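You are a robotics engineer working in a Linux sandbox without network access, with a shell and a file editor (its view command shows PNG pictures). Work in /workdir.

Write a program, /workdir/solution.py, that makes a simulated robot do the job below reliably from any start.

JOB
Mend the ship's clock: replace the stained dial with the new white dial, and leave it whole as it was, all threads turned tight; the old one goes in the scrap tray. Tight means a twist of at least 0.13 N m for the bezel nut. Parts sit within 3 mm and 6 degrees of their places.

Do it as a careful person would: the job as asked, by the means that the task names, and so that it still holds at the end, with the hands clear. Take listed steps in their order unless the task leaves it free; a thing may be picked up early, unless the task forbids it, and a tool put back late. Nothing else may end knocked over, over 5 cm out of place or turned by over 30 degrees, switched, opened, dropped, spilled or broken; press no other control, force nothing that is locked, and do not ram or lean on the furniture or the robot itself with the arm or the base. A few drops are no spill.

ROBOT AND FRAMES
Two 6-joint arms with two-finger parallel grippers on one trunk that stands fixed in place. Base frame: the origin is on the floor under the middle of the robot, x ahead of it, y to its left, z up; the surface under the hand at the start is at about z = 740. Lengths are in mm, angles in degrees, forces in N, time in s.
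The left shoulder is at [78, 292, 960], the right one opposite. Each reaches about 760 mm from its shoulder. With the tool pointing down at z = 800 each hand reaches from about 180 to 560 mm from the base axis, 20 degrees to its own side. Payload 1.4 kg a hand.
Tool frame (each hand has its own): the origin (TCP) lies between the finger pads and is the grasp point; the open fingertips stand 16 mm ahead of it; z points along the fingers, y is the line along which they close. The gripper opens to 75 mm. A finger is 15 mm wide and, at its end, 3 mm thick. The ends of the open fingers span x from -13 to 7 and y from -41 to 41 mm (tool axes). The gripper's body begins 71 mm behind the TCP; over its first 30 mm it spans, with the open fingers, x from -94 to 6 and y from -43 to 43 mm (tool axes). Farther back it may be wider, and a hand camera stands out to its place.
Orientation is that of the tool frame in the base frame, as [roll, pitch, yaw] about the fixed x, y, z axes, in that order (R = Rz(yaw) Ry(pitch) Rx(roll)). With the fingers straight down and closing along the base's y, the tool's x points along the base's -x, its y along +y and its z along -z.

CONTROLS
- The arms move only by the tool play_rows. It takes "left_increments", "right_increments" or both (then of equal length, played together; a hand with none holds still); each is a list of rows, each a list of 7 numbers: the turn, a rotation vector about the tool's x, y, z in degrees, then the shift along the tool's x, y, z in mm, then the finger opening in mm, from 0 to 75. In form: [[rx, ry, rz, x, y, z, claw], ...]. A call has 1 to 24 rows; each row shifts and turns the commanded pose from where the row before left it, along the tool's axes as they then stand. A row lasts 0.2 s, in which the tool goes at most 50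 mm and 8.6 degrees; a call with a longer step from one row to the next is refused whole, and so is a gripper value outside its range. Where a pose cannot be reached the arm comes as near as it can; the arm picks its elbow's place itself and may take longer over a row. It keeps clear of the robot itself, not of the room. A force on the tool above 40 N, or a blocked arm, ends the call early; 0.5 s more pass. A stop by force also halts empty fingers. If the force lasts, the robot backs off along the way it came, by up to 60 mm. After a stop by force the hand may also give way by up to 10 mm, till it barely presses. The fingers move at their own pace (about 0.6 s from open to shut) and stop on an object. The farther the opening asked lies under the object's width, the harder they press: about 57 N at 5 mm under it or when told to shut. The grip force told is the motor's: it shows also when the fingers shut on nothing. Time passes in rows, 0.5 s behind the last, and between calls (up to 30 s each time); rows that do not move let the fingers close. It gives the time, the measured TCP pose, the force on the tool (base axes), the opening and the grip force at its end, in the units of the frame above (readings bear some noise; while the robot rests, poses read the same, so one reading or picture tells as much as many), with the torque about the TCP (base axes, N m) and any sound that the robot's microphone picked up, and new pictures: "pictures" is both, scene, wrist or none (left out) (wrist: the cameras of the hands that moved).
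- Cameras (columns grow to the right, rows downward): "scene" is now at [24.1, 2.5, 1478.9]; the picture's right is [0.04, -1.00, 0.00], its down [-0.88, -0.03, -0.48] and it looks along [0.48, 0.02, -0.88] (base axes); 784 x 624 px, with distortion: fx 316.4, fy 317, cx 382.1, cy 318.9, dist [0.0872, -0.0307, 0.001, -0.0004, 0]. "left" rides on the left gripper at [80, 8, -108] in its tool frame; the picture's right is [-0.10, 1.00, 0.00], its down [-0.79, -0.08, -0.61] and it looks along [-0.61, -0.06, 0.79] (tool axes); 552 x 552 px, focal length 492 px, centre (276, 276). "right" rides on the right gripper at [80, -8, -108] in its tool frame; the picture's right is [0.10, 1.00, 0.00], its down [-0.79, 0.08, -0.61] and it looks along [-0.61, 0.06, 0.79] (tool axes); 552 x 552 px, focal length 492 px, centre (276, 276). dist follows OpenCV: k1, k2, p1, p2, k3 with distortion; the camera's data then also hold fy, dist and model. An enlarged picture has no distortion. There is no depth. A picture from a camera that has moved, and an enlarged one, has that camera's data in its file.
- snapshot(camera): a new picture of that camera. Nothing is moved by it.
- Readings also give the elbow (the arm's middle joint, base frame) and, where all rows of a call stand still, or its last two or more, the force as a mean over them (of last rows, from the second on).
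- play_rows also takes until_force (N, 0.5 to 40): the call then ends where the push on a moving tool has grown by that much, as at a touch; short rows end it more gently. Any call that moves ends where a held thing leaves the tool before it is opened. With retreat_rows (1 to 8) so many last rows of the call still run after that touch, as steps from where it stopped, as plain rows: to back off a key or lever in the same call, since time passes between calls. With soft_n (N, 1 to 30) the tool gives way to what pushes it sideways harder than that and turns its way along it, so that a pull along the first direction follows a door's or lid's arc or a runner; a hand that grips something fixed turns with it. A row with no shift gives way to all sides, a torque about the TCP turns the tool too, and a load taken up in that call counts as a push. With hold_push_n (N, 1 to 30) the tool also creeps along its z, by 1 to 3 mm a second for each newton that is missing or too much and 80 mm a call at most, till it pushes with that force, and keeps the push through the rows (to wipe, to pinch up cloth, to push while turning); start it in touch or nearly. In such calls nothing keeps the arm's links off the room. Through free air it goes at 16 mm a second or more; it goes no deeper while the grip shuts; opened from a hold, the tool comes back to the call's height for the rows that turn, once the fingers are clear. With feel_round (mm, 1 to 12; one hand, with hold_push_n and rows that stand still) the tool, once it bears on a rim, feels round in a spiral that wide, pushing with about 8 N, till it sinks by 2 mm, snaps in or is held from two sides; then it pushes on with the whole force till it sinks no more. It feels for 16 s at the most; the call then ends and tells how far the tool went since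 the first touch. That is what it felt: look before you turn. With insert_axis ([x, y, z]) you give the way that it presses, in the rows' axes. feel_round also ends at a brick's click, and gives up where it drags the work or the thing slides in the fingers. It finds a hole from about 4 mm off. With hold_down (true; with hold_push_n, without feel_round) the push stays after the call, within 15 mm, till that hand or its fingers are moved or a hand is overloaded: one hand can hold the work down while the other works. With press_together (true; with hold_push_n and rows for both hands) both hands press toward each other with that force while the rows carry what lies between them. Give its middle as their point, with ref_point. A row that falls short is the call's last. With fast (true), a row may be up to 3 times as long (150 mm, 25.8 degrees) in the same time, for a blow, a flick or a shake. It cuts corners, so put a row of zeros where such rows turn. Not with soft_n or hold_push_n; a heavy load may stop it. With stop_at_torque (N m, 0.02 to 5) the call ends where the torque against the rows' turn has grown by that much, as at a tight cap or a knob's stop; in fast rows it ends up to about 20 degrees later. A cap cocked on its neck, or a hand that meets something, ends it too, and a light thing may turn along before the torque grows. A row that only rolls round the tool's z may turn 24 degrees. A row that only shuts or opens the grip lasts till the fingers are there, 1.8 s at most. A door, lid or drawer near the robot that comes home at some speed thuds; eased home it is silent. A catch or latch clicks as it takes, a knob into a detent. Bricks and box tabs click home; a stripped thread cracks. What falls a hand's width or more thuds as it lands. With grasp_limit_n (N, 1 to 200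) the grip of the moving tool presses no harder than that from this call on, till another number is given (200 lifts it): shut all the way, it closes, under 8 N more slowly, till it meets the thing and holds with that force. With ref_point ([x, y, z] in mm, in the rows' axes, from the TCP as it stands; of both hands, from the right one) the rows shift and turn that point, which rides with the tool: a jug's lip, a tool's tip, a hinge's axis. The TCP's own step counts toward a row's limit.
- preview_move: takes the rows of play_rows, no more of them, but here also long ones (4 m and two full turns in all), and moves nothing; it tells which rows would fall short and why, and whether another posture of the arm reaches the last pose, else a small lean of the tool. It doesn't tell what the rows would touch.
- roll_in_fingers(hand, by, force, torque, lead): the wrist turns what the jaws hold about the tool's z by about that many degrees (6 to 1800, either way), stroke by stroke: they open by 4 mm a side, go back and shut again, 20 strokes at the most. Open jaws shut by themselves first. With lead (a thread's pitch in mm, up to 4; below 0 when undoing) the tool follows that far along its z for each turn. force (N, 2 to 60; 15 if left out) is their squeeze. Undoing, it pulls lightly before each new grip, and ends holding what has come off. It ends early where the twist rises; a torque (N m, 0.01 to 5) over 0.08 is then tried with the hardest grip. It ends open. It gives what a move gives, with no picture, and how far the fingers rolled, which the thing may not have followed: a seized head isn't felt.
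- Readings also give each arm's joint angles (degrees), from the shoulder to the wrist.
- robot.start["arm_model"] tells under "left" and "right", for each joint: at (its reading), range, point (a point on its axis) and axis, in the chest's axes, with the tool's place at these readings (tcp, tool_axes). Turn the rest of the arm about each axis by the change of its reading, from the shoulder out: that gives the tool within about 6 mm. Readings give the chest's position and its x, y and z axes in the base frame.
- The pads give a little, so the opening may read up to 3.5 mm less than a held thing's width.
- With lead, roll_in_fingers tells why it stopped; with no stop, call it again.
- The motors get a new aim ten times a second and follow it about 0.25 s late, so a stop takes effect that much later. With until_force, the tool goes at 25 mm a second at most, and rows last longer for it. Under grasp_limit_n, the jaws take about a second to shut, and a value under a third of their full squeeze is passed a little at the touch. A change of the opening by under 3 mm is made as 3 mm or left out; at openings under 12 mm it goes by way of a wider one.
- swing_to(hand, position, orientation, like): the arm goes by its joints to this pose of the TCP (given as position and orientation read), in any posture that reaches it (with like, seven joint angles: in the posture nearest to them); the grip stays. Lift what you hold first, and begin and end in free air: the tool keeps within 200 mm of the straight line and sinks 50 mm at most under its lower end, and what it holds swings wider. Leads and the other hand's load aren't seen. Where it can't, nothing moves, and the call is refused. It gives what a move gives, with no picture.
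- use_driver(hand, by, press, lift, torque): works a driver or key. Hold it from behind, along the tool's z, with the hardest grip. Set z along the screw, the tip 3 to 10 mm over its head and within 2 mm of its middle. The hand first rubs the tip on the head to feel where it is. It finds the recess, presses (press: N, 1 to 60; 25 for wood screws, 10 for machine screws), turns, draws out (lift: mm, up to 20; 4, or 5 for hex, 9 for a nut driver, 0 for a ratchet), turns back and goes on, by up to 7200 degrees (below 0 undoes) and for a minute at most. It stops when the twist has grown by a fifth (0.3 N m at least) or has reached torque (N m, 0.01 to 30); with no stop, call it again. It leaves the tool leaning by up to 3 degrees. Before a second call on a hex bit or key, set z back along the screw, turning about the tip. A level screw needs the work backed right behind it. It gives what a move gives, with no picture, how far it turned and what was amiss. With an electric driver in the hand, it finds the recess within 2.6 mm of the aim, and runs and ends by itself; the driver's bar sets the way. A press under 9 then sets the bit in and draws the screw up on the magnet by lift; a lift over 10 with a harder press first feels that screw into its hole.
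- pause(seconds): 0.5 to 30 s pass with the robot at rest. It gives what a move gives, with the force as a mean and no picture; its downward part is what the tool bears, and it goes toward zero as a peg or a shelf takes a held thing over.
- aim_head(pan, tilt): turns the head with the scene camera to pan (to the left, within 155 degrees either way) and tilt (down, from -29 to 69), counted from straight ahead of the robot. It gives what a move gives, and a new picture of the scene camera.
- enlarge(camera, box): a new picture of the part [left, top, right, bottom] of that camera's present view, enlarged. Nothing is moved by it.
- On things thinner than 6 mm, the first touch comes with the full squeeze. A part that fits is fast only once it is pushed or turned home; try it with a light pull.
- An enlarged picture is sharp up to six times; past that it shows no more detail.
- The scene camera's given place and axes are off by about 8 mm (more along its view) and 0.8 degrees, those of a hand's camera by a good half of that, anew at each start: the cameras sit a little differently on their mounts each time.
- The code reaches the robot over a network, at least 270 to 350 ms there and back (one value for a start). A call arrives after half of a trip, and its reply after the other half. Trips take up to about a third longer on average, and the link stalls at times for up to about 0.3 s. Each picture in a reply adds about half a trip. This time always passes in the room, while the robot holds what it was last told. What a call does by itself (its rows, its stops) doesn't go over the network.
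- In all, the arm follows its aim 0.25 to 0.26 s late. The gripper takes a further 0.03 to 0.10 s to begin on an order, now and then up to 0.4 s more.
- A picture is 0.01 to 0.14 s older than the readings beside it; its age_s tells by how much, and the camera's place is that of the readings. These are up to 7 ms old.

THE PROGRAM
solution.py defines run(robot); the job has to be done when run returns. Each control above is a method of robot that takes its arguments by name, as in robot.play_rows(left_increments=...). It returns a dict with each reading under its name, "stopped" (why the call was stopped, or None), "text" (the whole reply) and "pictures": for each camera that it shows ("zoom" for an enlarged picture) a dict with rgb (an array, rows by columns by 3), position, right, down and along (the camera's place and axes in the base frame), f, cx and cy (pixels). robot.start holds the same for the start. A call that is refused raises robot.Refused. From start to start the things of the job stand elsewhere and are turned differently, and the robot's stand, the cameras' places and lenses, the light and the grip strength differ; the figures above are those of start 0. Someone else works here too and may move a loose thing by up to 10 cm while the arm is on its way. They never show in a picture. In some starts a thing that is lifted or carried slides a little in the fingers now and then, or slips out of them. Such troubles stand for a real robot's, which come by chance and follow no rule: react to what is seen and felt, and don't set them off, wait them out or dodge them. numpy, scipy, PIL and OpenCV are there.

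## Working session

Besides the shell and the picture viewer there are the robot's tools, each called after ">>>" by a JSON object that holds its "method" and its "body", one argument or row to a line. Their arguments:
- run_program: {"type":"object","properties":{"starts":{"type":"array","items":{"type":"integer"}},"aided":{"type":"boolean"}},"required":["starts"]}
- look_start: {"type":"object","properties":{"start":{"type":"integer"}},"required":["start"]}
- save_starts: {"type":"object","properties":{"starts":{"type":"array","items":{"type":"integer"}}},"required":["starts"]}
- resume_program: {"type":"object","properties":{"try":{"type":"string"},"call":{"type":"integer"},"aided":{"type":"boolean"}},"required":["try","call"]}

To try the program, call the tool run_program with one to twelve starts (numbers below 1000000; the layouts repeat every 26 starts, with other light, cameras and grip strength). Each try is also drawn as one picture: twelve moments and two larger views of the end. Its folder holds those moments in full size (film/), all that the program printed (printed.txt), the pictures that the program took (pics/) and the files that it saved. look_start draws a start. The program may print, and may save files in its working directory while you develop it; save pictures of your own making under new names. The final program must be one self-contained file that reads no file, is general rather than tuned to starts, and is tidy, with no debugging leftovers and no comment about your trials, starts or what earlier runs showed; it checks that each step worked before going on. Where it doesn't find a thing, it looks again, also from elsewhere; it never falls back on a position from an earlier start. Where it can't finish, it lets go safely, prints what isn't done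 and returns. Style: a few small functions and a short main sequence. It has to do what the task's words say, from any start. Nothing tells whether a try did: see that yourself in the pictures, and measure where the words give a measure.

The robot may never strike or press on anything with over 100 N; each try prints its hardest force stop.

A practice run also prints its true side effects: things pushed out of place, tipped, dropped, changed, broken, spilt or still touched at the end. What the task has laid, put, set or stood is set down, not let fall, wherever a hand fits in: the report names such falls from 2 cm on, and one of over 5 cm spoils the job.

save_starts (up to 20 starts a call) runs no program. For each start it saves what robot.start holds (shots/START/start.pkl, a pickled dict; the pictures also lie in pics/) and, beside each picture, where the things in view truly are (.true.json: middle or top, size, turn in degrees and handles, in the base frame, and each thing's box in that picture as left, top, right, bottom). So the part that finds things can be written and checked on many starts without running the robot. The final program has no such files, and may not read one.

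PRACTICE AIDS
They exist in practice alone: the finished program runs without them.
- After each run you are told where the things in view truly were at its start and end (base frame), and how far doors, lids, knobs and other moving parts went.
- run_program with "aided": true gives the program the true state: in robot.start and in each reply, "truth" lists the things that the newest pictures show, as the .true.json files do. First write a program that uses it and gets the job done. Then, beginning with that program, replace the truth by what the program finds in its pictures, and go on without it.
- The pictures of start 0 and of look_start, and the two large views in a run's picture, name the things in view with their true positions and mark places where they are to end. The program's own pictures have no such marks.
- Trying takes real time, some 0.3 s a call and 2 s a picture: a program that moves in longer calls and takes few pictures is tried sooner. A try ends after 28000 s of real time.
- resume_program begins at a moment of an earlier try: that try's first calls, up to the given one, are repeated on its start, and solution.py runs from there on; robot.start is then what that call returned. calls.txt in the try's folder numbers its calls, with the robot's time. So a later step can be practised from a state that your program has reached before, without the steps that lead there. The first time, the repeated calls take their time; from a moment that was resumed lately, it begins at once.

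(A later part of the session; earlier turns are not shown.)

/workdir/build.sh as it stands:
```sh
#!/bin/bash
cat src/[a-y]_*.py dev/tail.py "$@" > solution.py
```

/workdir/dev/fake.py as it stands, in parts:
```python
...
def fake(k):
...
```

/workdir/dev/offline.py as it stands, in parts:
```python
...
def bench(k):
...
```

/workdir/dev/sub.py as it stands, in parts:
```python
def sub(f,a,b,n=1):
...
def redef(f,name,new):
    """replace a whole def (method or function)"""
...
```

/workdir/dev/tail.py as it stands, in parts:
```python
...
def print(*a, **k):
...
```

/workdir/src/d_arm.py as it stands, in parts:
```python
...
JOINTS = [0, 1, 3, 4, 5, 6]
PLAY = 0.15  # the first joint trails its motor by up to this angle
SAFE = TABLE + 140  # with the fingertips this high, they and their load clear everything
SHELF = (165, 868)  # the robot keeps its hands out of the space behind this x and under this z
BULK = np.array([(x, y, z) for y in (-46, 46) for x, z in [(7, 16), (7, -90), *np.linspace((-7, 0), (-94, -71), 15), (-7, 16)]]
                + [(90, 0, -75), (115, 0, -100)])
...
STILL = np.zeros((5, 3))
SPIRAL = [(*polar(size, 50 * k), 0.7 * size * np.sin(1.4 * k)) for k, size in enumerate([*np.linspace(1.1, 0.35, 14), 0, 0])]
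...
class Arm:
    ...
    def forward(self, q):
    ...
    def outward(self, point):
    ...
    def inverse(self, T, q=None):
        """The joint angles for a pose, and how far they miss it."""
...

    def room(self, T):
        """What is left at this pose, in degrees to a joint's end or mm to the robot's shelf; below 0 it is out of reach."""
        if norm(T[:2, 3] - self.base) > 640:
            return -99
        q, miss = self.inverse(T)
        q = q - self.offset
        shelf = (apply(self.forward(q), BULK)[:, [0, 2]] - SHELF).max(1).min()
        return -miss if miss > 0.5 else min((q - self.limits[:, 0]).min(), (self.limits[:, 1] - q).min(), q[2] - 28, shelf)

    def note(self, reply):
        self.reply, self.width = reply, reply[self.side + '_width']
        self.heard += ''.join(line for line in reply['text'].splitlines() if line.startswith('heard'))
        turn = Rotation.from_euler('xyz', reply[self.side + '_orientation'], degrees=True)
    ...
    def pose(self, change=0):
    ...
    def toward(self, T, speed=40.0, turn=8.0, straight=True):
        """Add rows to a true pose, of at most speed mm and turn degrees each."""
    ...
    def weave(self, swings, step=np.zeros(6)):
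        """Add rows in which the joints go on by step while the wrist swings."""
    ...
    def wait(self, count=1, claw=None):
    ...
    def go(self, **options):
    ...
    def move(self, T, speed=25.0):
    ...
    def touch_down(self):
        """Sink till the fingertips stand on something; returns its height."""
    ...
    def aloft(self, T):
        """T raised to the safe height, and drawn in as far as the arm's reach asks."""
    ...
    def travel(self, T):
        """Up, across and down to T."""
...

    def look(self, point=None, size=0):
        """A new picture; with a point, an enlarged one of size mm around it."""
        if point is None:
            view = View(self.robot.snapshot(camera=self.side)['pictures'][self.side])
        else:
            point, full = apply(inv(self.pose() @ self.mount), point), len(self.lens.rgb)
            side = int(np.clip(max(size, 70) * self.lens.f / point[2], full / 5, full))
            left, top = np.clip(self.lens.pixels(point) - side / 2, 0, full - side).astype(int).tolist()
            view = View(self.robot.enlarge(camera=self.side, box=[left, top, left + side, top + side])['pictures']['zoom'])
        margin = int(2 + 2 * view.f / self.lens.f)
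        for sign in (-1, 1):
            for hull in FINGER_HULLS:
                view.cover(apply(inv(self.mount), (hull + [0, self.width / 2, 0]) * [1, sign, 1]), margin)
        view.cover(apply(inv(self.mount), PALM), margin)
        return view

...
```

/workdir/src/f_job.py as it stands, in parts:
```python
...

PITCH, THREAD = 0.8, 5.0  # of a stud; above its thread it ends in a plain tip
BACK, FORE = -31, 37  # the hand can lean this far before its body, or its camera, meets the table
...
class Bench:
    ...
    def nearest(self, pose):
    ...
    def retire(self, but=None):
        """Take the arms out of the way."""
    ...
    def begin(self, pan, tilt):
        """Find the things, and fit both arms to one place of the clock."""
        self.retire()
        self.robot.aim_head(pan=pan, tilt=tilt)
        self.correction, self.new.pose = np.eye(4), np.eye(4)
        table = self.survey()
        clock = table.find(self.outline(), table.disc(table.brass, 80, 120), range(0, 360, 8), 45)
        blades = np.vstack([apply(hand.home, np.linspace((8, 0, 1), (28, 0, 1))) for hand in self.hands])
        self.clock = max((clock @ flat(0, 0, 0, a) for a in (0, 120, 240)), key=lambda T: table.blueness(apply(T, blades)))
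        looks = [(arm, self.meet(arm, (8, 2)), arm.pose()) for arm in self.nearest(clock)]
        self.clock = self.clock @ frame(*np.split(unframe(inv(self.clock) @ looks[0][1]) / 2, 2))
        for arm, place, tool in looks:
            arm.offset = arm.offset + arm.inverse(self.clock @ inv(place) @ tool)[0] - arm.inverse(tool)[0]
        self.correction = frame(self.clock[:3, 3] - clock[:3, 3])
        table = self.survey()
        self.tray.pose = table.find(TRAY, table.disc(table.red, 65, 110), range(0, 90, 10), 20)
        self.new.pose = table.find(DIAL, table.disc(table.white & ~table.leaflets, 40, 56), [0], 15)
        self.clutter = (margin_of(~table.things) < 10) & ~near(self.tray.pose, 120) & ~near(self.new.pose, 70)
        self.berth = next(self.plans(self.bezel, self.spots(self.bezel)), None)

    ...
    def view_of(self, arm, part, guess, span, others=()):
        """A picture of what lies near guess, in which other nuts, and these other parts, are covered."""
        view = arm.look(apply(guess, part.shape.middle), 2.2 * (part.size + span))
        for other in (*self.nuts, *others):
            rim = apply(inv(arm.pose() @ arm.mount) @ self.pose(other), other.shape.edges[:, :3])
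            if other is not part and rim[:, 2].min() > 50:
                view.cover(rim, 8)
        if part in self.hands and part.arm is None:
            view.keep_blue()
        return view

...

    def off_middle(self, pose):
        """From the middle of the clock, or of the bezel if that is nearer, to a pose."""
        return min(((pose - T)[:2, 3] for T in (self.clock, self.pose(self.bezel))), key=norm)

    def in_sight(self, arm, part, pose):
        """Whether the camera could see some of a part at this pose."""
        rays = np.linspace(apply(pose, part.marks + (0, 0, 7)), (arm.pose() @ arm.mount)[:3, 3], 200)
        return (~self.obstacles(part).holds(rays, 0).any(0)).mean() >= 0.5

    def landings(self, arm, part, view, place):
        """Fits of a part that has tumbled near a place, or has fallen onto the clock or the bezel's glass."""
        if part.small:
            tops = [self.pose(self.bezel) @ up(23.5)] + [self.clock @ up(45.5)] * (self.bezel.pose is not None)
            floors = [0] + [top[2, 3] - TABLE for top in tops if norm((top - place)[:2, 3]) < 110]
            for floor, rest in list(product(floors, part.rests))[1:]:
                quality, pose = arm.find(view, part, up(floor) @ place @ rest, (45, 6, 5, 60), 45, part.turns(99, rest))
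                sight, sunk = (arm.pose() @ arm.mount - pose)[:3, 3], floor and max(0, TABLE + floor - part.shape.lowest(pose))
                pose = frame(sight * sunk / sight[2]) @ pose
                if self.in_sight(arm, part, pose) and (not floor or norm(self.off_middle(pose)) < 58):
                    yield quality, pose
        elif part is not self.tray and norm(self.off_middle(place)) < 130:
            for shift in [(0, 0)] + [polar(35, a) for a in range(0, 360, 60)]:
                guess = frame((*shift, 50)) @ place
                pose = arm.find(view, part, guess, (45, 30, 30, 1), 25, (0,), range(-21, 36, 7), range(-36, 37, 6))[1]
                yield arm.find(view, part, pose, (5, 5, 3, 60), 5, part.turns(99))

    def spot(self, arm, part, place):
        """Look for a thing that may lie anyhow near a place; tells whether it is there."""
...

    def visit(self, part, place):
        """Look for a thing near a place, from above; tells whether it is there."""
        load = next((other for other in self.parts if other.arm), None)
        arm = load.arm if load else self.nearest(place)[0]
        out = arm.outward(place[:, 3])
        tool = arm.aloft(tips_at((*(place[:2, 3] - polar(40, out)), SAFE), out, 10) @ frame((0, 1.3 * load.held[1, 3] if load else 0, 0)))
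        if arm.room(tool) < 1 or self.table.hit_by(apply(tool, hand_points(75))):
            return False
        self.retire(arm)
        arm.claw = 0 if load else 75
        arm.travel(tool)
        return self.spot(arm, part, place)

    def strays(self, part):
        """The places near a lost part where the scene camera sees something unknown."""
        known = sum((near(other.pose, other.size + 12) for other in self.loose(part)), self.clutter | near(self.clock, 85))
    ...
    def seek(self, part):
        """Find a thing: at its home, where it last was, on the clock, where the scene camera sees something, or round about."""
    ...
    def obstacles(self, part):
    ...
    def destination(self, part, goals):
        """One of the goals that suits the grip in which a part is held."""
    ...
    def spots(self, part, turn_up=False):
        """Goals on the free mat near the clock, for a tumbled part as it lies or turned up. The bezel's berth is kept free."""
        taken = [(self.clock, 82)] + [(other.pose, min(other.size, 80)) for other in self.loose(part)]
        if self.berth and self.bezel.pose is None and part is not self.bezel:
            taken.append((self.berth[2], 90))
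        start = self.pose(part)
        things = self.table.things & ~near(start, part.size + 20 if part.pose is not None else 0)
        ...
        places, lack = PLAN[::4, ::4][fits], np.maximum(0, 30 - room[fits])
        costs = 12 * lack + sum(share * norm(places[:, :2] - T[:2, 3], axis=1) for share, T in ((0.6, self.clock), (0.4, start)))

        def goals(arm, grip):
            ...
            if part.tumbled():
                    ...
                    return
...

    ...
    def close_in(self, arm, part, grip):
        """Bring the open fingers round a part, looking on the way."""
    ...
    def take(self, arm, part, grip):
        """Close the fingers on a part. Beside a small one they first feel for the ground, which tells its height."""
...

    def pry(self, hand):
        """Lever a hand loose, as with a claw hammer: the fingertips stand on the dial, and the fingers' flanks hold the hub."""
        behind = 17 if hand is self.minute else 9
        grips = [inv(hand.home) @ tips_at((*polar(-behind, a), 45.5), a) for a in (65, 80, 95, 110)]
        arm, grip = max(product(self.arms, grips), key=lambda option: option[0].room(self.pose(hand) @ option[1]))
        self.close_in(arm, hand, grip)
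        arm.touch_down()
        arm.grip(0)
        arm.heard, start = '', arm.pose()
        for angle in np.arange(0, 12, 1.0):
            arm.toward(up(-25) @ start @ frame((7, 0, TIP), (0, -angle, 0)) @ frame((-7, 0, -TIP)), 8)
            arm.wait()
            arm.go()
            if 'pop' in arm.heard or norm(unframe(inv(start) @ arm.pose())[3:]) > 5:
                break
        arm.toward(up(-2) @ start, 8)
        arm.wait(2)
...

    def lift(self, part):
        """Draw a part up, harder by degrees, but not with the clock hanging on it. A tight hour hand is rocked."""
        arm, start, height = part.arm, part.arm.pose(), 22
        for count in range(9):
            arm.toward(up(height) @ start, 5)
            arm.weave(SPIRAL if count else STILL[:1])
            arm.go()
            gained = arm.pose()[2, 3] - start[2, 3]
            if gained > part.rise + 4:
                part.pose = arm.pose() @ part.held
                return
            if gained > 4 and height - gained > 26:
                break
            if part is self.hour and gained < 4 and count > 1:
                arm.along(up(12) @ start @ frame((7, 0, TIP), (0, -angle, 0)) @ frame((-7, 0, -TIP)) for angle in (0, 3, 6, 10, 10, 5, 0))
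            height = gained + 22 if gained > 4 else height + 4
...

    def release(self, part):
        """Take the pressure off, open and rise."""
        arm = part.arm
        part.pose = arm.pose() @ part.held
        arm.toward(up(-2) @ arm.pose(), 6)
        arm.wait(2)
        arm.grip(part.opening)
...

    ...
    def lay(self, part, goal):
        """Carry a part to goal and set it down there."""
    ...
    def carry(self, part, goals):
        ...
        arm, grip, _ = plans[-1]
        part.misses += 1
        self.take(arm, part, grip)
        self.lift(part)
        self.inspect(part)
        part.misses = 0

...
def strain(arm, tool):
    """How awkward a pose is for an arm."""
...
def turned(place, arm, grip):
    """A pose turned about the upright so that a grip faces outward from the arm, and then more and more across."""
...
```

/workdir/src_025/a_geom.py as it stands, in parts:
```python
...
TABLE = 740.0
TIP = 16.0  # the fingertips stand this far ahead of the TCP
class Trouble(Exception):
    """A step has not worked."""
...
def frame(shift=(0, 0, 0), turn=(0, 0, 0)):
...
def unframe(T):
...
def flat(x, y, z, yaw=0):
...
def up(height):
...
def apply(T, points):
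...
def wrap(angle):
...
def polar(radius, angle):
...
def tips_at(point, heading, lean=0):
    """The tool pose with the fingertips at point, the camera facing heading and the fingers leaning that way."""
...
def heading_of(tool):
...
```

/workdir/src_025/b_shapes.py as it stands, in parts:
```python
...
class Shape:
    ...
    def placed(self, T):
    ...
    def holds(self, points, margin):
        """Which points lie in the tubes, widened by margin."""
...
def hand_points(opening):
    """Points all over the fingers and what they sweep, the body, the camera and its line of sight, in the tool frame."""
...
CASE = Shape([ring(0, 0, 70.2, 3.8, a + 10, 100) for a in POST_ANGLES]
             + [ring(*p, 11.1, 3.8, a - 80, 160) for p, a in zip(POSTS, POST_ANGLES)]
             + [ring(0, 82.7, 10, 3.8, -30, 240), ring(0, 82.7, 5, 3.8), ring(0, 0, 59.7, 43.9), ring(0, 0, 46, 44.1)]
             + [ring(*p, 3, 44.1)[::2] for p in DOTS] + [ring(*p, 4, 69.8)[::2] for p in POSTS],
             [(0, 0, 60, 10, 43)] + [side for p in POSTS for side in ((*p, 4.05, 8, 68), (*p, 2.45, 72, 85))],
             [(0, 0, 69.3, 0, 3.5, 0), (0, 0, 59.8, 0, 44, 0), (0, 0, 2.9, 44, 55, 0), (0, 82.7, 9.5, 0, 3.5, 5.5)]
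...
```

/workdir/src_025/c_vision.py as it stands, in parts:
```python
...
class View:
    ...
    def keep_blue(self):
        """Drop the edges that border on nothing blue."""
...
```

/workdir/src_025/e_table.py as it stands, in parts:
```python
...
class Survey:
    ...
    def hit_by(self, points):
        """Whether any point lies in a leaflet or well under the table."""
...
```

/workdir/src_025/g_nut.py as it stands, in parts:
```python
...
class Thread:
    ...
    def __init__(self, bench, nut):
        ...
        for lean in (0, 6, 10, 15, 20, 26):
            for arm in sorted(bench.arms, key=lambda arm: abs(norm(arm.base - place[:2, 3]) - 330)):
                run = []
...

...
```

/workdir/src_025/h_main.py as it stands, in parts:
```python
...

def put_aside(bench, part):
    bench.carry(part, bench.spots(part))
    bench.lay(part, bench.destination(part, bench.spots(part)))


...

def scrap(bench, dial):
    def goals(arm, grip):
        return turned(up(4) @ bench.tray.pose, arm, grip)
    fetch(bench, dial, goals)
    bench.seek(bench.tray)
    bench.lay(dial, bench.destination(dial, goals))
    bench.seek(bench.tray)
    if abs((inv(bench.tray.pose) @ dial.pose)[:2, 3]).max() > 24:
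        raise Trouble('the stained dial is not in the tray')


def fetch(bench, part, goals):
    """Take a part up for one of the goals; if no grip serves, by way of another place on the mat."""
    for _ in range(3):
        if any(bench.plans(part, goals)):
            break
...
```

```bash
cd /workdir; cp -r src src_026; python - <<'E'
exec(open('dev/sub.py').read())
# --- arm
redef('d_arm.py','room','''
    def room(self, T):
        """What is left at this pose, in degrees to a joint's end or mm to the robot's body; below 0 it is out of reach."""
        reach = norm(T[:2, 3] - self.base)
        if reach > 640:
            return -99
        q, miss = self.inverse(T)
        q = q - self.offset
        joints = min((q - self.limits[:, 0]).min(), (self.limits[:, 1] - q).min(), (q[2] - STRETCHED) / 2)
        shelf = (apply(self.forward(q), BULK)[:, [0, 2]] - SHELF).max(1).min()
        return -miss if miss > 0.5 else min(joints, shelf, reach - 180)
''')
sub('d_arm.py',"PLAY = 0.15","STRETCHED = 31  # with the elbow straighter than this, friction reads as a large force\nPLAY = 0.15")
sub('d_arm.py','''    def look(self, point=None, size=0):''','''    def part_from(self, opening):
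        """Take the pressure off, open and rise."""
        self.toward(up(-2) @ self.pose(), 6)
        self.wait(2)
        self.grip(opening)
        self.move(up(20) @ self.pose(), 8)

    def look(self, point=None, size=0):''')
# --- job
redef('f_job.py','pry','''
    def pry(self, hand):
        """Lever a hand loose, for a pull would lift the clock: the fingertips stand on the dial, and their flanks hold the hub."""
        behind = 17 if hand is self.minute else 9
        grips = [inv(hand.home) @ tips_at((*polar(-behind, a), 45.5), a) for a in (65, 80, 95, 110)]
        arm, grip = max(product(self.arms, grips), key=lambda option: option[0].room(self.pose(hand) @ option[1]))
        self.close_in(arm, hand, grip)
        arm.touch_down()
        arm.grip(0)
        arm.heard, start, heel = '', arm.pose(), frame((7, 0, TIP))
        for angle in range(12):
            arm.move(up(-25) @ start @ heel @ frame(turn=(0, -angle, 0)) @ inv(heel), 8)
            if 'pop' in arm.heard or norm(unframe(inv(start) @ arm.pose())[3:]) > 5:
                break
        arm.part_from(hand.opening)
''')
redef('f_job.py','lift','''
    def lift(self, part):
        """Draw a part up, too lightly for the clock to come with it; where it sticks, the wrist swings."""
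        arm, start, gained = part.arm, part.arm.pose(), 0
        for count in range(5):
            arm.toward(up(gained + 22) @ start, 5)
            arm.weave(SPIRAL if count else STILL[:1])
            arm.go()
            gained = arm.pose()[2, 3] - start[2, 3]
            if gained > part.rise + 4:
                part.pose = arm.pose() @ part.held
                return
        arm.move(start, 5)
        raise Trouble(f'the {part.name} does not come up')
''')
redef('f_job.py','release','''
    def release(self, part):
        arm, part.arm = part.arm, None
        part.pose = arm.pose() @ part.held
        arm.part_from(part.opening)
''')
sub('f_job.py','''        part.misses += 1
        self.take(arm''','''        part.misses += 1
        if part in self.hands and part.pose is None:
            self.pry(part)
        self.take(arm''')
redef('f_job.py','nearest','''
    def handiest(self, pose):
        return sorted(self.arms, key=lambda arm: abs(norm(arm.base - pose[:2, 3]) - 330))
''')
redef('f_job.py','visit','''
    def visit(self, part, place):
        """Look for a thing near a place, from above; tells whether it is there."""
        load = next((other for other in self.parts if other.arm), None)
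        aside = frame((0, 1.3 * load.held[1, 3] if load else 0, 0))
        for arm in [load.arm] if load else self.handiest(place):
            out = arm.outward(place[:, 3])
            tool = arm.aloft(tips_at((*(place[:2, 3] - polar(40, out)), SAFE), out, 10) @ aside)
            if arm.room(tool) > 1 and not self.table.hit_by(apply(tool, hand_points(75))):
                self.retire(arm)
                arm.claw = 0 if load else 75
                arm.travel(tool)
                return self.spot(arm, part, place)
        return False
''')
sub('f_job.py','self.nearest(','self.handiest(',2)
sub('g_nut.py','sorted(bench.arms, key=lambda arm: abs(norm(arm.base - place[:2, 3]) - 330))','bench.handiest(place)')
sub('f_job.py','''        """Whether the camera could see some of a part at this pose."""''','''        """Whether the camera could see a part at this pose, past the clock."""''')
sub('f_job.py','(~self.obstacles(part).holds(rays, 0).any(0))','(~CASE.placed(self.clock).holds(rays, 0).any(0))')
redef('c_vision.py','keep_blue','''
    def keep(self, mask):
        """Drop the edges that do not border on a mask."""
        mask = cv2.dilate(mask.astype(np.uint8), np.ones((11, 11)))[..., None]
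        self.gx, self.gy = self.gx * mask, self.gy * mask
''')
sub('f_job.py','''            view.keep_blue()
''','''            view.keep(view.colour[..., 2] < -0.25)  # blue
        if part is self.tray:
            view.keep(view.colour[..., 1] > 0.7)  # red
''')
sub('f_job.py','''        costs = 12 * lack + sum(share * norm(places[:, :2] - T[:2, 3], axis=1) for share, T in ((0.6, self.clock), (0.4, start)))
''','''        ways = sum(share * norm(places[:, :2] - T[:2, 3], axis=1) for share, T in ((0.6, self.clock), (0.4, start)))
        costs = ways + 12 * lack + 3 * np.maximum(0, 290 - places[:, 0])
''')
redef('h_main.py','scrap','''
def scrap(bench, dial):
    def goals(arm, grip):
        return turned(up(4) @ bench.tray.pose, arm, grip)

    def in_tray():
        return abs((inv(bench.tray.pose) @ bench.pose(dial))[:2, 3]).max() < 24
    if not in_tray():
        fetch(bench, dial, goals)
        bench.seek(bench.tray)
        bench.lay(dial, bench.destination(dial, goals))
    bench.seek(bench.tray)
    if not in_tray():
        raise Trouble('the stained dial is not in the tray')
''')
sub('h_main.py','''            break
        put_aside(bench, part)''','''            break
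        part.astray = part.pose is not None
        put_aside(bench, part)''')
E
grep -n "keep_blue\|nearest" src/*.py dev/x2.py dev/tail.py dev/x5.py; python dev/tray24.py | head -4; time python dev/fake.py 0 1 2 3 4 5 6 7 8 9 10 11 12 > tmp/f1.txt 2>&1 & cd /workdir; python dev/fake.py 13 14 16 17 18 19 20 21 22 23 25 > tmp/f2.txt 2>&1; wait; cat tmp/f1.txt tmp/f2.txt | cut -c1-260
```

```text
tray [557.39  37.13 740.     0.     0.    45.55] offsets [array([ 1.43,  2.  , -2.08,  3.73,  2.32,  0.73]), array([ 0.74,  0.24,  0.4 ,  1.78,  0.72, -1.04])]
left lean 24 head 2 [549.14  83.35 764.12] [23.83 57.65 67.21 29.93 98.47 24.59] 64.5662999135117 take head -26
left lean 24 head -58 [514.56  17.89 764.12] [ 29.06  57.64  67.23  29.91  76.9  -26.06] 64.59583266310595 take head -46
left lean 24 head -58 [514.56  17.89 764.12] [ 29.06  57.64  67.23  29.91  76.9  -26.06] 64.59583266310591 take head -36
== 0 bezel0 minul0 hourl0 stair0 whitl24 hourl0 minul0 bezel0 bezel0 bezel0 bezel0   calls 280 pics 178 sim 899 cpu 20
== 1 bezel0 minul8 hourl0 stail24 whitl0 hourl0 minul8 bezel0 bezer24 bezel24 bezel0   calls 293 pics 180 sim 930 cpu 56
== 2 bezel0 minul0 hourl0 stair0 whitl0 hourl0 minul0 bezel0 bezel0 bezel0 bezel0   calls 281 pics 178 sim 909 cpu 18
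== 3 bezel0 minul0 hourl0 stair0 whitl0 hourl0 minul0 bezel0 bezel16 bezel0 bezer0   calls 284 pics 178 sim 922 cpu 17
== 4 bezer0 minur0 hourr0 stair0 whitl0 hourr0 minur0 bezer0 bezer0 bezel0 bezel0   calls 282 pics 178 sim 914 cpu 13
== 5 bezer0 minur0 hourr0 stair0 whitl0 hourr0 minur0 bezer0 bezer0 bezel0 bezel0   calls 284 pics 178 sim 916 cpu 12
== 6 bezel0    !! unreachable right [252. 110. 777.] 0.0 -1.3 [61. 50. 79. 51. 95. 92.]
   !! unreachable right [253. 110. 775.] 0.0 -3.3 [61. 51. 79. 51. 95. 92.]
minul0    !! unreachable right [258. 106. 777.] 0.0 -1.3 [60. 50. 79. 51. 95. 91.]
   !! unreachable right [259. 106. 775.] 0.0 -3.3 [60. 50. 79. 51. 95. 91.]
hourl0 stair0 whitl0 hourl0 minul0 bezel0 bezel0 bezel0 bezel0   calls 310 pics 185 sim 961 cpu 21
== 7 bezer0 minur0 hourr0 stair0 whitl0 hourr0 minur0 bezel0 bezer0 bezel0 bezer0   calls 286 pics 178 sim 928 cpu 13
== 8 bezel0 minul0 hourl0 stair0 whitl0 hourl0 minul0 bezel0 bezel0 bezel0 bezel0   calls 280 pics 178 sim 903 cpu 16
== 9 bezel0 minul0 hourl0 stair0 whitl0 hourl0 minul0 bezel0 bezel16 bezel0 bezel0   calls 284 pics 178 sim 918 cpu 21
== 10 bezel0 minul0 hourl0 stair0 whitl8 hourl0 minul0 bezel0 bezel0 bezel0 bezel0   calls 280 pics 178 sim 902 cpu 16
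== 11 bezel0 minul0 hourl0 stair0 whitl0 hourr0 minul0 bezel0 bezer0 bezel0 bezel0   calls 283 pics 178 sim 918 cpu 14
== 12 bezel0 minul0 hourl0 stair0 whitl0 hourl0 minul0 bezel0 bezel16 bezel0 bezel0   calls 286 pics 179 sim 911 cpu 30
== 13 bezel0 minul8 hourl0 stair0 whitl0 hourl0 minul8 bezel0 bezer24 bezel0 bezel0   calls 289 pics 179 sim 924 cpu 30
== 14 bezel0 minul0 hourr0 stair0 whitl0 hourr0 minul0 bezel0 bezel0 bezer0 bezer0   calls 305 pics 182 sim 958 cpu 18
== 16 bezel0 minul16 hourl0 stair24 whitl0 hourl0 minul16 bezel0 bezel24 bezel16 bezel0   calls 288 pics 180 sim 912 cpu 52
== 17 bezel0 minul0 hourl8 stair32 whitl0 hourl8 minul0 bezel0 bezel16 bezel24 bezel0   calls 285 pics 180 sim 912 cpu 50
== 18 bezel0 minul0 hourl0 stair24 whitl0 hourl0 minul0 bezel0 bezel0 bezel0 bezel0   calls 283 pics 178 sim 912 cpu 26
== 19 bezel0 minul0 hourl0 stair0 whitl8 hourl0 minul0 bezel0 bezer0 bezel0 bezel0   calls 287 pics 178 sim 936 cpu 17
== 20 bezel0 minul0 hourl0 stair0 whitl0 hourl0 minul0 bezel0 bezel16 bezel0 bezel0   calls 281 pics 178 sim 907 cpu 22
== 21 bezel0 minul16 hourl0 stair0 whitl24 hourl0 minul16 bezel0 bezer0 bezel16 bezel0   calls 286 pics 178 sim 928 cpu 29
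== 22 bezel0 minul0 hourl0 stair0 whitl0 hourl0 minul0 bezel0 bezer0 bezel0 bezel0   calls 282 pics 178 sim 914 cpu 15
Traceback (most recent call last):
  File "/workdir/dev/fake.py", line 47, in <module>
    t0=time.time(); r,b=fake(k); print('==',k,end=' ')
                        ~~~~^^^
  File "/workdir/dev/fake.py", line 33, in fake
    T={x['name']:x for x in S[k][2] if 'centre' in x}; c=np.mean([x['centre'] for x in S[k][2] if x['name']=='bezel nut'],0)
                            ~^^^
KeyError: 23
real	4m33.770s
user	4m31.417s
sys	0m0.350s
```

```bash
cd /workdir; python - <<'E'
exec(open('dev/sub.py').read())
redef('f_job.py','pry','''
    def pry(self, hand):
        """Lever a hand loose, for a pull would lift the clock: the fingertips stand on the dial, and their flanks hold the hub."""
        def merit(arm, grip):
            tool = up(-25) @ self.pose(hand) @ grip
            return min(15, arm.room(tool)), -strain(arm, tool)
        behind, headings = (17, range(14, 81, 22)) if hand is self.minute else (9, range(-80, 81, 20))
        grips = [tips_at((*polar(-behind, a), FACE - hand.home[2, 3]), a) for a in headings]
        arm, grip = max(product(self.arms, grips), key=lambda option: merit(*option))
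        self.close_in(arm, hand, grip)
        arm.touch_down()
        arm.grip(0)
        arm.heard, start, heel = '', arm.pose(), frame((7, 0, TIP))
        for angle in range(12):
            arm.move(up(-25) @ start @ heel @ frame(turn=(0, -angle, 0)) @ inv(heel), 8)
            if 'pop' in arm.heard or norm(unframe(inv(start) @ arm.pose())[3:]) > 5:
                break
        arm.part_from(hand.opening)
''')
sub('f_job.py',"PITCH, THREAD =","FACE = 45.5  # the height of the dial's face in the clock\nPITCH, THREAD =")
sub('f_job.py',"self.clock @ up(45.5)","self.clock @ up(FACE)")
sub('d_arm.py',"(q[2] - STRETCHED) / 2)","(q[2] - STRETCHED) / 1.5)")
sub('f_job.py','''        elif part is not self.tray and norm(self.off_middle(place)) < 130:
            for shift in [(0, 0)] + [polar(35, a) for a in range(0, 360, 60)]:
                guess = frame((*shift, 50)) @ place
''','''        elif part is not self.tray and (self.off_middle(place) < 130 or norm((place - self.tray.pose)[:2, 3]) < 150):
            for shift in [(0, 0)] + [polar(35, a) for a in range(0, 360, 60)]:
                guess = frame((*shift, 50 if self.off_middle(place) < 130 else 15)) @ place
''')
redef('f_job.py','off_middle','''
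    def off_middle(self, pose):
        """How far a pose lies from the middle of the clock, or of the bezel if that is nearer."""
        return min(norm((pose - T)[:2, 3]) for T in (self.clock, self.pose(self.bezel)))
''')
sub('f_job.py','norm(self.off_middle(pose)) < 58','self.off_middle(pose) < 58')
sub('f_job.py',"or has fallen onto the clock or the bezel's glass.","or has fallen onto the clock, the bezel's glass or the tray's rim.")
E
grep -n off_middle src/*.py
cat > dev/f3.py <<'E'
exec(open('dev/fake.py').read().split("if __name__")[0])
for k in sorted(S):
    if k in (15,24): continue
    r,b=fake(k); out=[]
    for p in (*b.nuts,b.bezel): p.pose=flat(900,900,TABLE)
    for hand in (b.minute,b.hour):
        def ci(arm,part,grip):
            t=b.pose(part)@grip; out.append('%s %s a=%.0f room %.0f q2 %.0f'%(part.name[0],arm.side[0],wrap(heading_of(grip)),arm.room(up(-25)@t),arm.inverse(t)[0][2])); raise Trouble
        b.close_in=ci
        try: b.pry(hand)
        except Trouble: pass
    print(k,*out,sep=' | ')
E
python dev/f3.py; (python dev/fake.py 0 1 3 10 12 13 > tmp/f1.txt 2>&1 & python dev/fake.py 16 17 18 21 6 14 > tmp/f2.txt 2>&1; wait); cat tmp/f1.txt tmp/f2.txt | cut -c1-260; python dev/tray24.py | head -3
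```

```text
src/f_job.py:203:    def off_middle(self, pose):
src/f_job.py:221:                if self.in_sight(arm, part, pose) and (not floor or self.off_middle(pose) < 58):
src/f_job.py:223:        elif part is not self.tray and (self.off_middle(place) < 130 or norm((place - self.tray.pose)[:2, 3]) < 150):
src/f_job.py:225:                guess = frame((*shift, 50 if self.off_middle(place) < 130 else 15)) @ place
0 | m l a=36 room 42 q2 92 | h l a=-80 room 40 q2 90
1 | m l a=14 room 14 q2 50 | h l a=0 room 17 q2 54
2 | m l a=14 room 40 q2 89 | h l a=-80 room 40 q2 89
3 | m l a=14 room 35 q2 82 | h l a=-80 room 36 q2 83
4 | m l a=58 room 38 q2 86 | h l a=-60 room 36 q2 83
5 | m l a=36 room 26 q2 68 | h r a=20 room 34 q2 81
6 | m l a=14 room 21 q2 121 | h r a=20 room 21 q2 61
7 | m l a=36 room 25 q2 66 | h r a=20 room 37 q2 85
8 | m l a=14 room 45 q2 97 | h l a=-80 room 45 q2 97
9 | m l a=14 room 32 q2 78 | h l a=-80 room 33 q2 78
10 | m l a=14 room 44 q2 95 | h l a=-80 room 42 q2 92
11 | m r a=80 room 29 q2 73 | h r a=-20 room 27 q2 69
12 | m l a=14 room 28 q2 71 | h l a=-80 room 27 q2 69
13 | m l a=36 room 20 q2 59 | h l a=-80 room 17 q2 54
14 | m r a=80 room 13 q2 87 | h r a=-20 room 36 q2 84
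16 | m l a=80 room 14 q2 49 | h l a=0 room 19 q2 57
17 | m l a=58 room 15 q2 52 | h l a=-80 room 16 q2 52
18 | m l a=58 room 35 q2 82 | h l a=-60 room 33 q2 79
19 | m l a=58 room 30 q2 74 | h l a=-60 room 27 q2 70
20 | m l a=14 room 30 q2 75 | h l a=-80 room 32 q2 77
21 | m r a=14 room 18 q2 56 | h l a=-20 room 15 q2 52
22 | m l a=14 room 39 q2 88 | h l a=-80 room 38 q2 87
== 0 bezel0 minul0 hourl0 stair0 whitl24 hourl0 minul0 bezel0 bezel0 bezel0 bezel0   calls 280 pics 178 sim 898 cpu 19
== 1 bezel0 minul8 hourl0 stail24 whitl0 hourl0 minul8 bezel0 bezer24 bezel16 bezel0   calls 294 pics 181 sim 923 cpu 57
== 3 bezel0 minul0 hourl0 stair0 whitl0 hourl0 minul0 bezel0 bezel0 bezel0 bezer0   calls 284 pics 178 sim 917 cpu 16
== 10 bezel0 minul0 hourl0 stair0 whitl0 hourl0 minul0 bezel0 bezel0 bezel0 bezel0   calls 280 pics 178 sim 901 cpu 14
== 12 bezel0 minul0 hourl0 stair0 whitl0 hourl0 minul0 bezel0 bezel16 bezel0 bezel0   calls 284 pics 179 sim 907 cpu 30
== 13 bezel0 minul8 hourl0 stair0 whitl0 hourl0 minul8 bezel0 bezer16 bezel0 bezel0   calls 288 pics 179 sim 914 cpu 28
== 16 bezel0 minul8 hourl0 stair24 whitl0 hourl0 minul8 bezel0 bezel24 bezel16 bezel0   calls 288 pics 180 sim 912 cpu 55
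== 17 bezel0 minul0 hourl8 stair24 whitl0 hourl8 minul0 bezel0 bezel16 bezel24 bezel0   calls 285 pics 180 sim 902 cpu 47
== 18 bezel0 minul0 hourl0 stair24 whitl0 hourl0 minul0 bezel0 bezel0 bezel0 bezel0   calls 283 pics 178 sim 911 cpu 26
== 21 bezel0 minur0 hourl0 stair0 whitl16 hourl0 minur0 bezel0 bezer0 bezel16 bezel0   calls 290 pics 178 sim 944 cpu 26
== 6 bezel0 minul0 hourr0 stair0 whitl0 hourr0 minul0 bezel0 bezel0 bezel0 bezel0   calls 308 pics 185 sim 941 cpu 20
== 14 bezel0 minul0 hourr0 stair0 whitl0 hourr0 minul0 bezel0 bezel0 bezer0 bezer0   calls 304 pics 182 sim 955 cpu 19
tray [557.39  37.13 740.     0.     0.    45.55] offsets [array([ 1.43,  2.  , -2.08,  3.73,  2.32,  0.73]), array([ 0.74,  0.24,  0.4 ,  1.78,  0.72, -1.04])]
left lean 24 head -28 [573.35  81.29 764.12] [21.42 62.69 57.54 32.21 85.64 -5.33] 54.45763292467626 take head -26
left lean 24 head -28 [529.92  -0.95 764.12] [31.47 62.69 57.53 32.22 89.73  3.86] 54.4506901367968 take head -46
```

```bash
cd /workdir; ./build.sh dev/x0.py dev/x2.py dev/x5.py; python -c "import ast;ast.parse(open('solution.py').read())"; cat dev/tail.py | head -60; nproc
```

```text
# ======== dev harness
import pickle, time, os
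np.set_printoptions(precision=2, suppress=True, linewidth=170)
FITS = []
import builtins
LOGF = open('log.txt', 'w')
def print(*a, **k):
    k.pop('flush', 0); builtins.print(*a, **k, file=LOGF, flush=True)
class Rec:
    def __init__(s, robot, replay=None, upto=0):
        s.robot = robot; s.log = []; s.Refused = robot.Refused; s.old = []; s.n = 0
        s.start = robot.start
        if replay:
            s.start, old = pickle.load(open('/workdir/runs/%s/log.pkl' % replay, 'rb'))[:2]
            s.old = old[:upto]
        s.truth = s.start.get('truth'); s.t = 0
    def __getattr__(s, name):
        def f(**k):
            s.n += 1
            if s.n <= len(s.old):
                n0, k0, r0 = s.old[s.n-1]
                assert n0 == name, (s.n, n0, name)
                s.log.append((n0, k0, r0)); r = dict(r0)
                r['pictures'] = {c: dict(p, rgb=cv2.imdecode(p['rgb'], 1)) for c, p in r0['pictures'].items()}
                if s.n == len(s.old): print('---- live from here')
            else:
                try: r = getattr(s.robot, name)(**k); r0 = dict(r)
                except s.Refused as e: print('   [%d REFUSED] %s' % (s.n, e)); s.n -= 1; raise
                r0['pictures'] = {c: dict(p, rgb=cv2.imencode('.png', p['rgb'])[1]) for c, p in r['pictures'].items()}
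                s.log.append((name, k, r0))
            s.truth = r.get('truth', s.truth); s.t = r.get('time_s', s.t)
            extra = [l for l in r['text'].split('\n') if not l.startswith(('time_s', 'left_', 'right_', 'chest', 'head', 'left joints', 'right joints')) and 'times; it has' not in l and l.strip() and l != 'taken']
            if extra: print('   [%d %s]' % (s.n, name), ' | '.join(extra)[:400])
            return r
        return f
    def save(s):
        pickle.dump((s.start, s.log, FITS), open('log.pkl', 'wb'))
    def true(s, *names):
        return [(x['name'], [int(v) for v in x['centre']], int(x['yaw']), x['tilt']) for x in (s.truth or []) if 'centre' in x and any(n in x['name'] for n in names)]
REC = None
_locate = locate
def locate(view, shape, pose, sigma, span, *a, **k):
    q, x = _locate(view, shape, pose, sigma, span, *a, **k)
    T = pose(x); E = shape.seen(T); uv = view.project(T, E)[0]
    FITS.append(dict(n=REC.n, q=q, x=x, T=T, T0=pose(0*x), uv=uv.astype(np.float32), ok=view.shows(uv), free=cv2.imencode('.png', view.free)[1], sigma=sigma, span=span))
    print('      fit@%d q=%.2f n=%d' % (REC.n, q, view.shows(uv).sum()), x)
    return q, x
T00 = time.time()
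def say(*a): print('[%d %.0fs %.0fr]' % (REC.n, REC.t, time.time()-T00), *a, flush=True)
def st(arm, tag=''):
    P = arm.pose(); r = arm.reply; h = arm.side
    say(tag, 'tip', apply(P, (0, 0, TIP)) - (0, 0, TABLE), 'head %.1f' % heading_of(P), 'z', np.degrees(P[:2, 2]), 'aim-read', arm.aim[:3, 3]-arm.read[:3, 3], 'F', r.get(h+'_mean force', r[h+'_force']), 'T', r[h+'_wrist_torque'], 'w', arm.width, r[h+'_grip_force'])
def run(robot):
    global REC
    REC = Rec(robot, *globals().get('REPLAY', ()))
    import traceback
    try: main(REC)
    except Exception:
        print(traceback.format_exc()); builtins.print(traceback.format_exc()[-300:])
2
```

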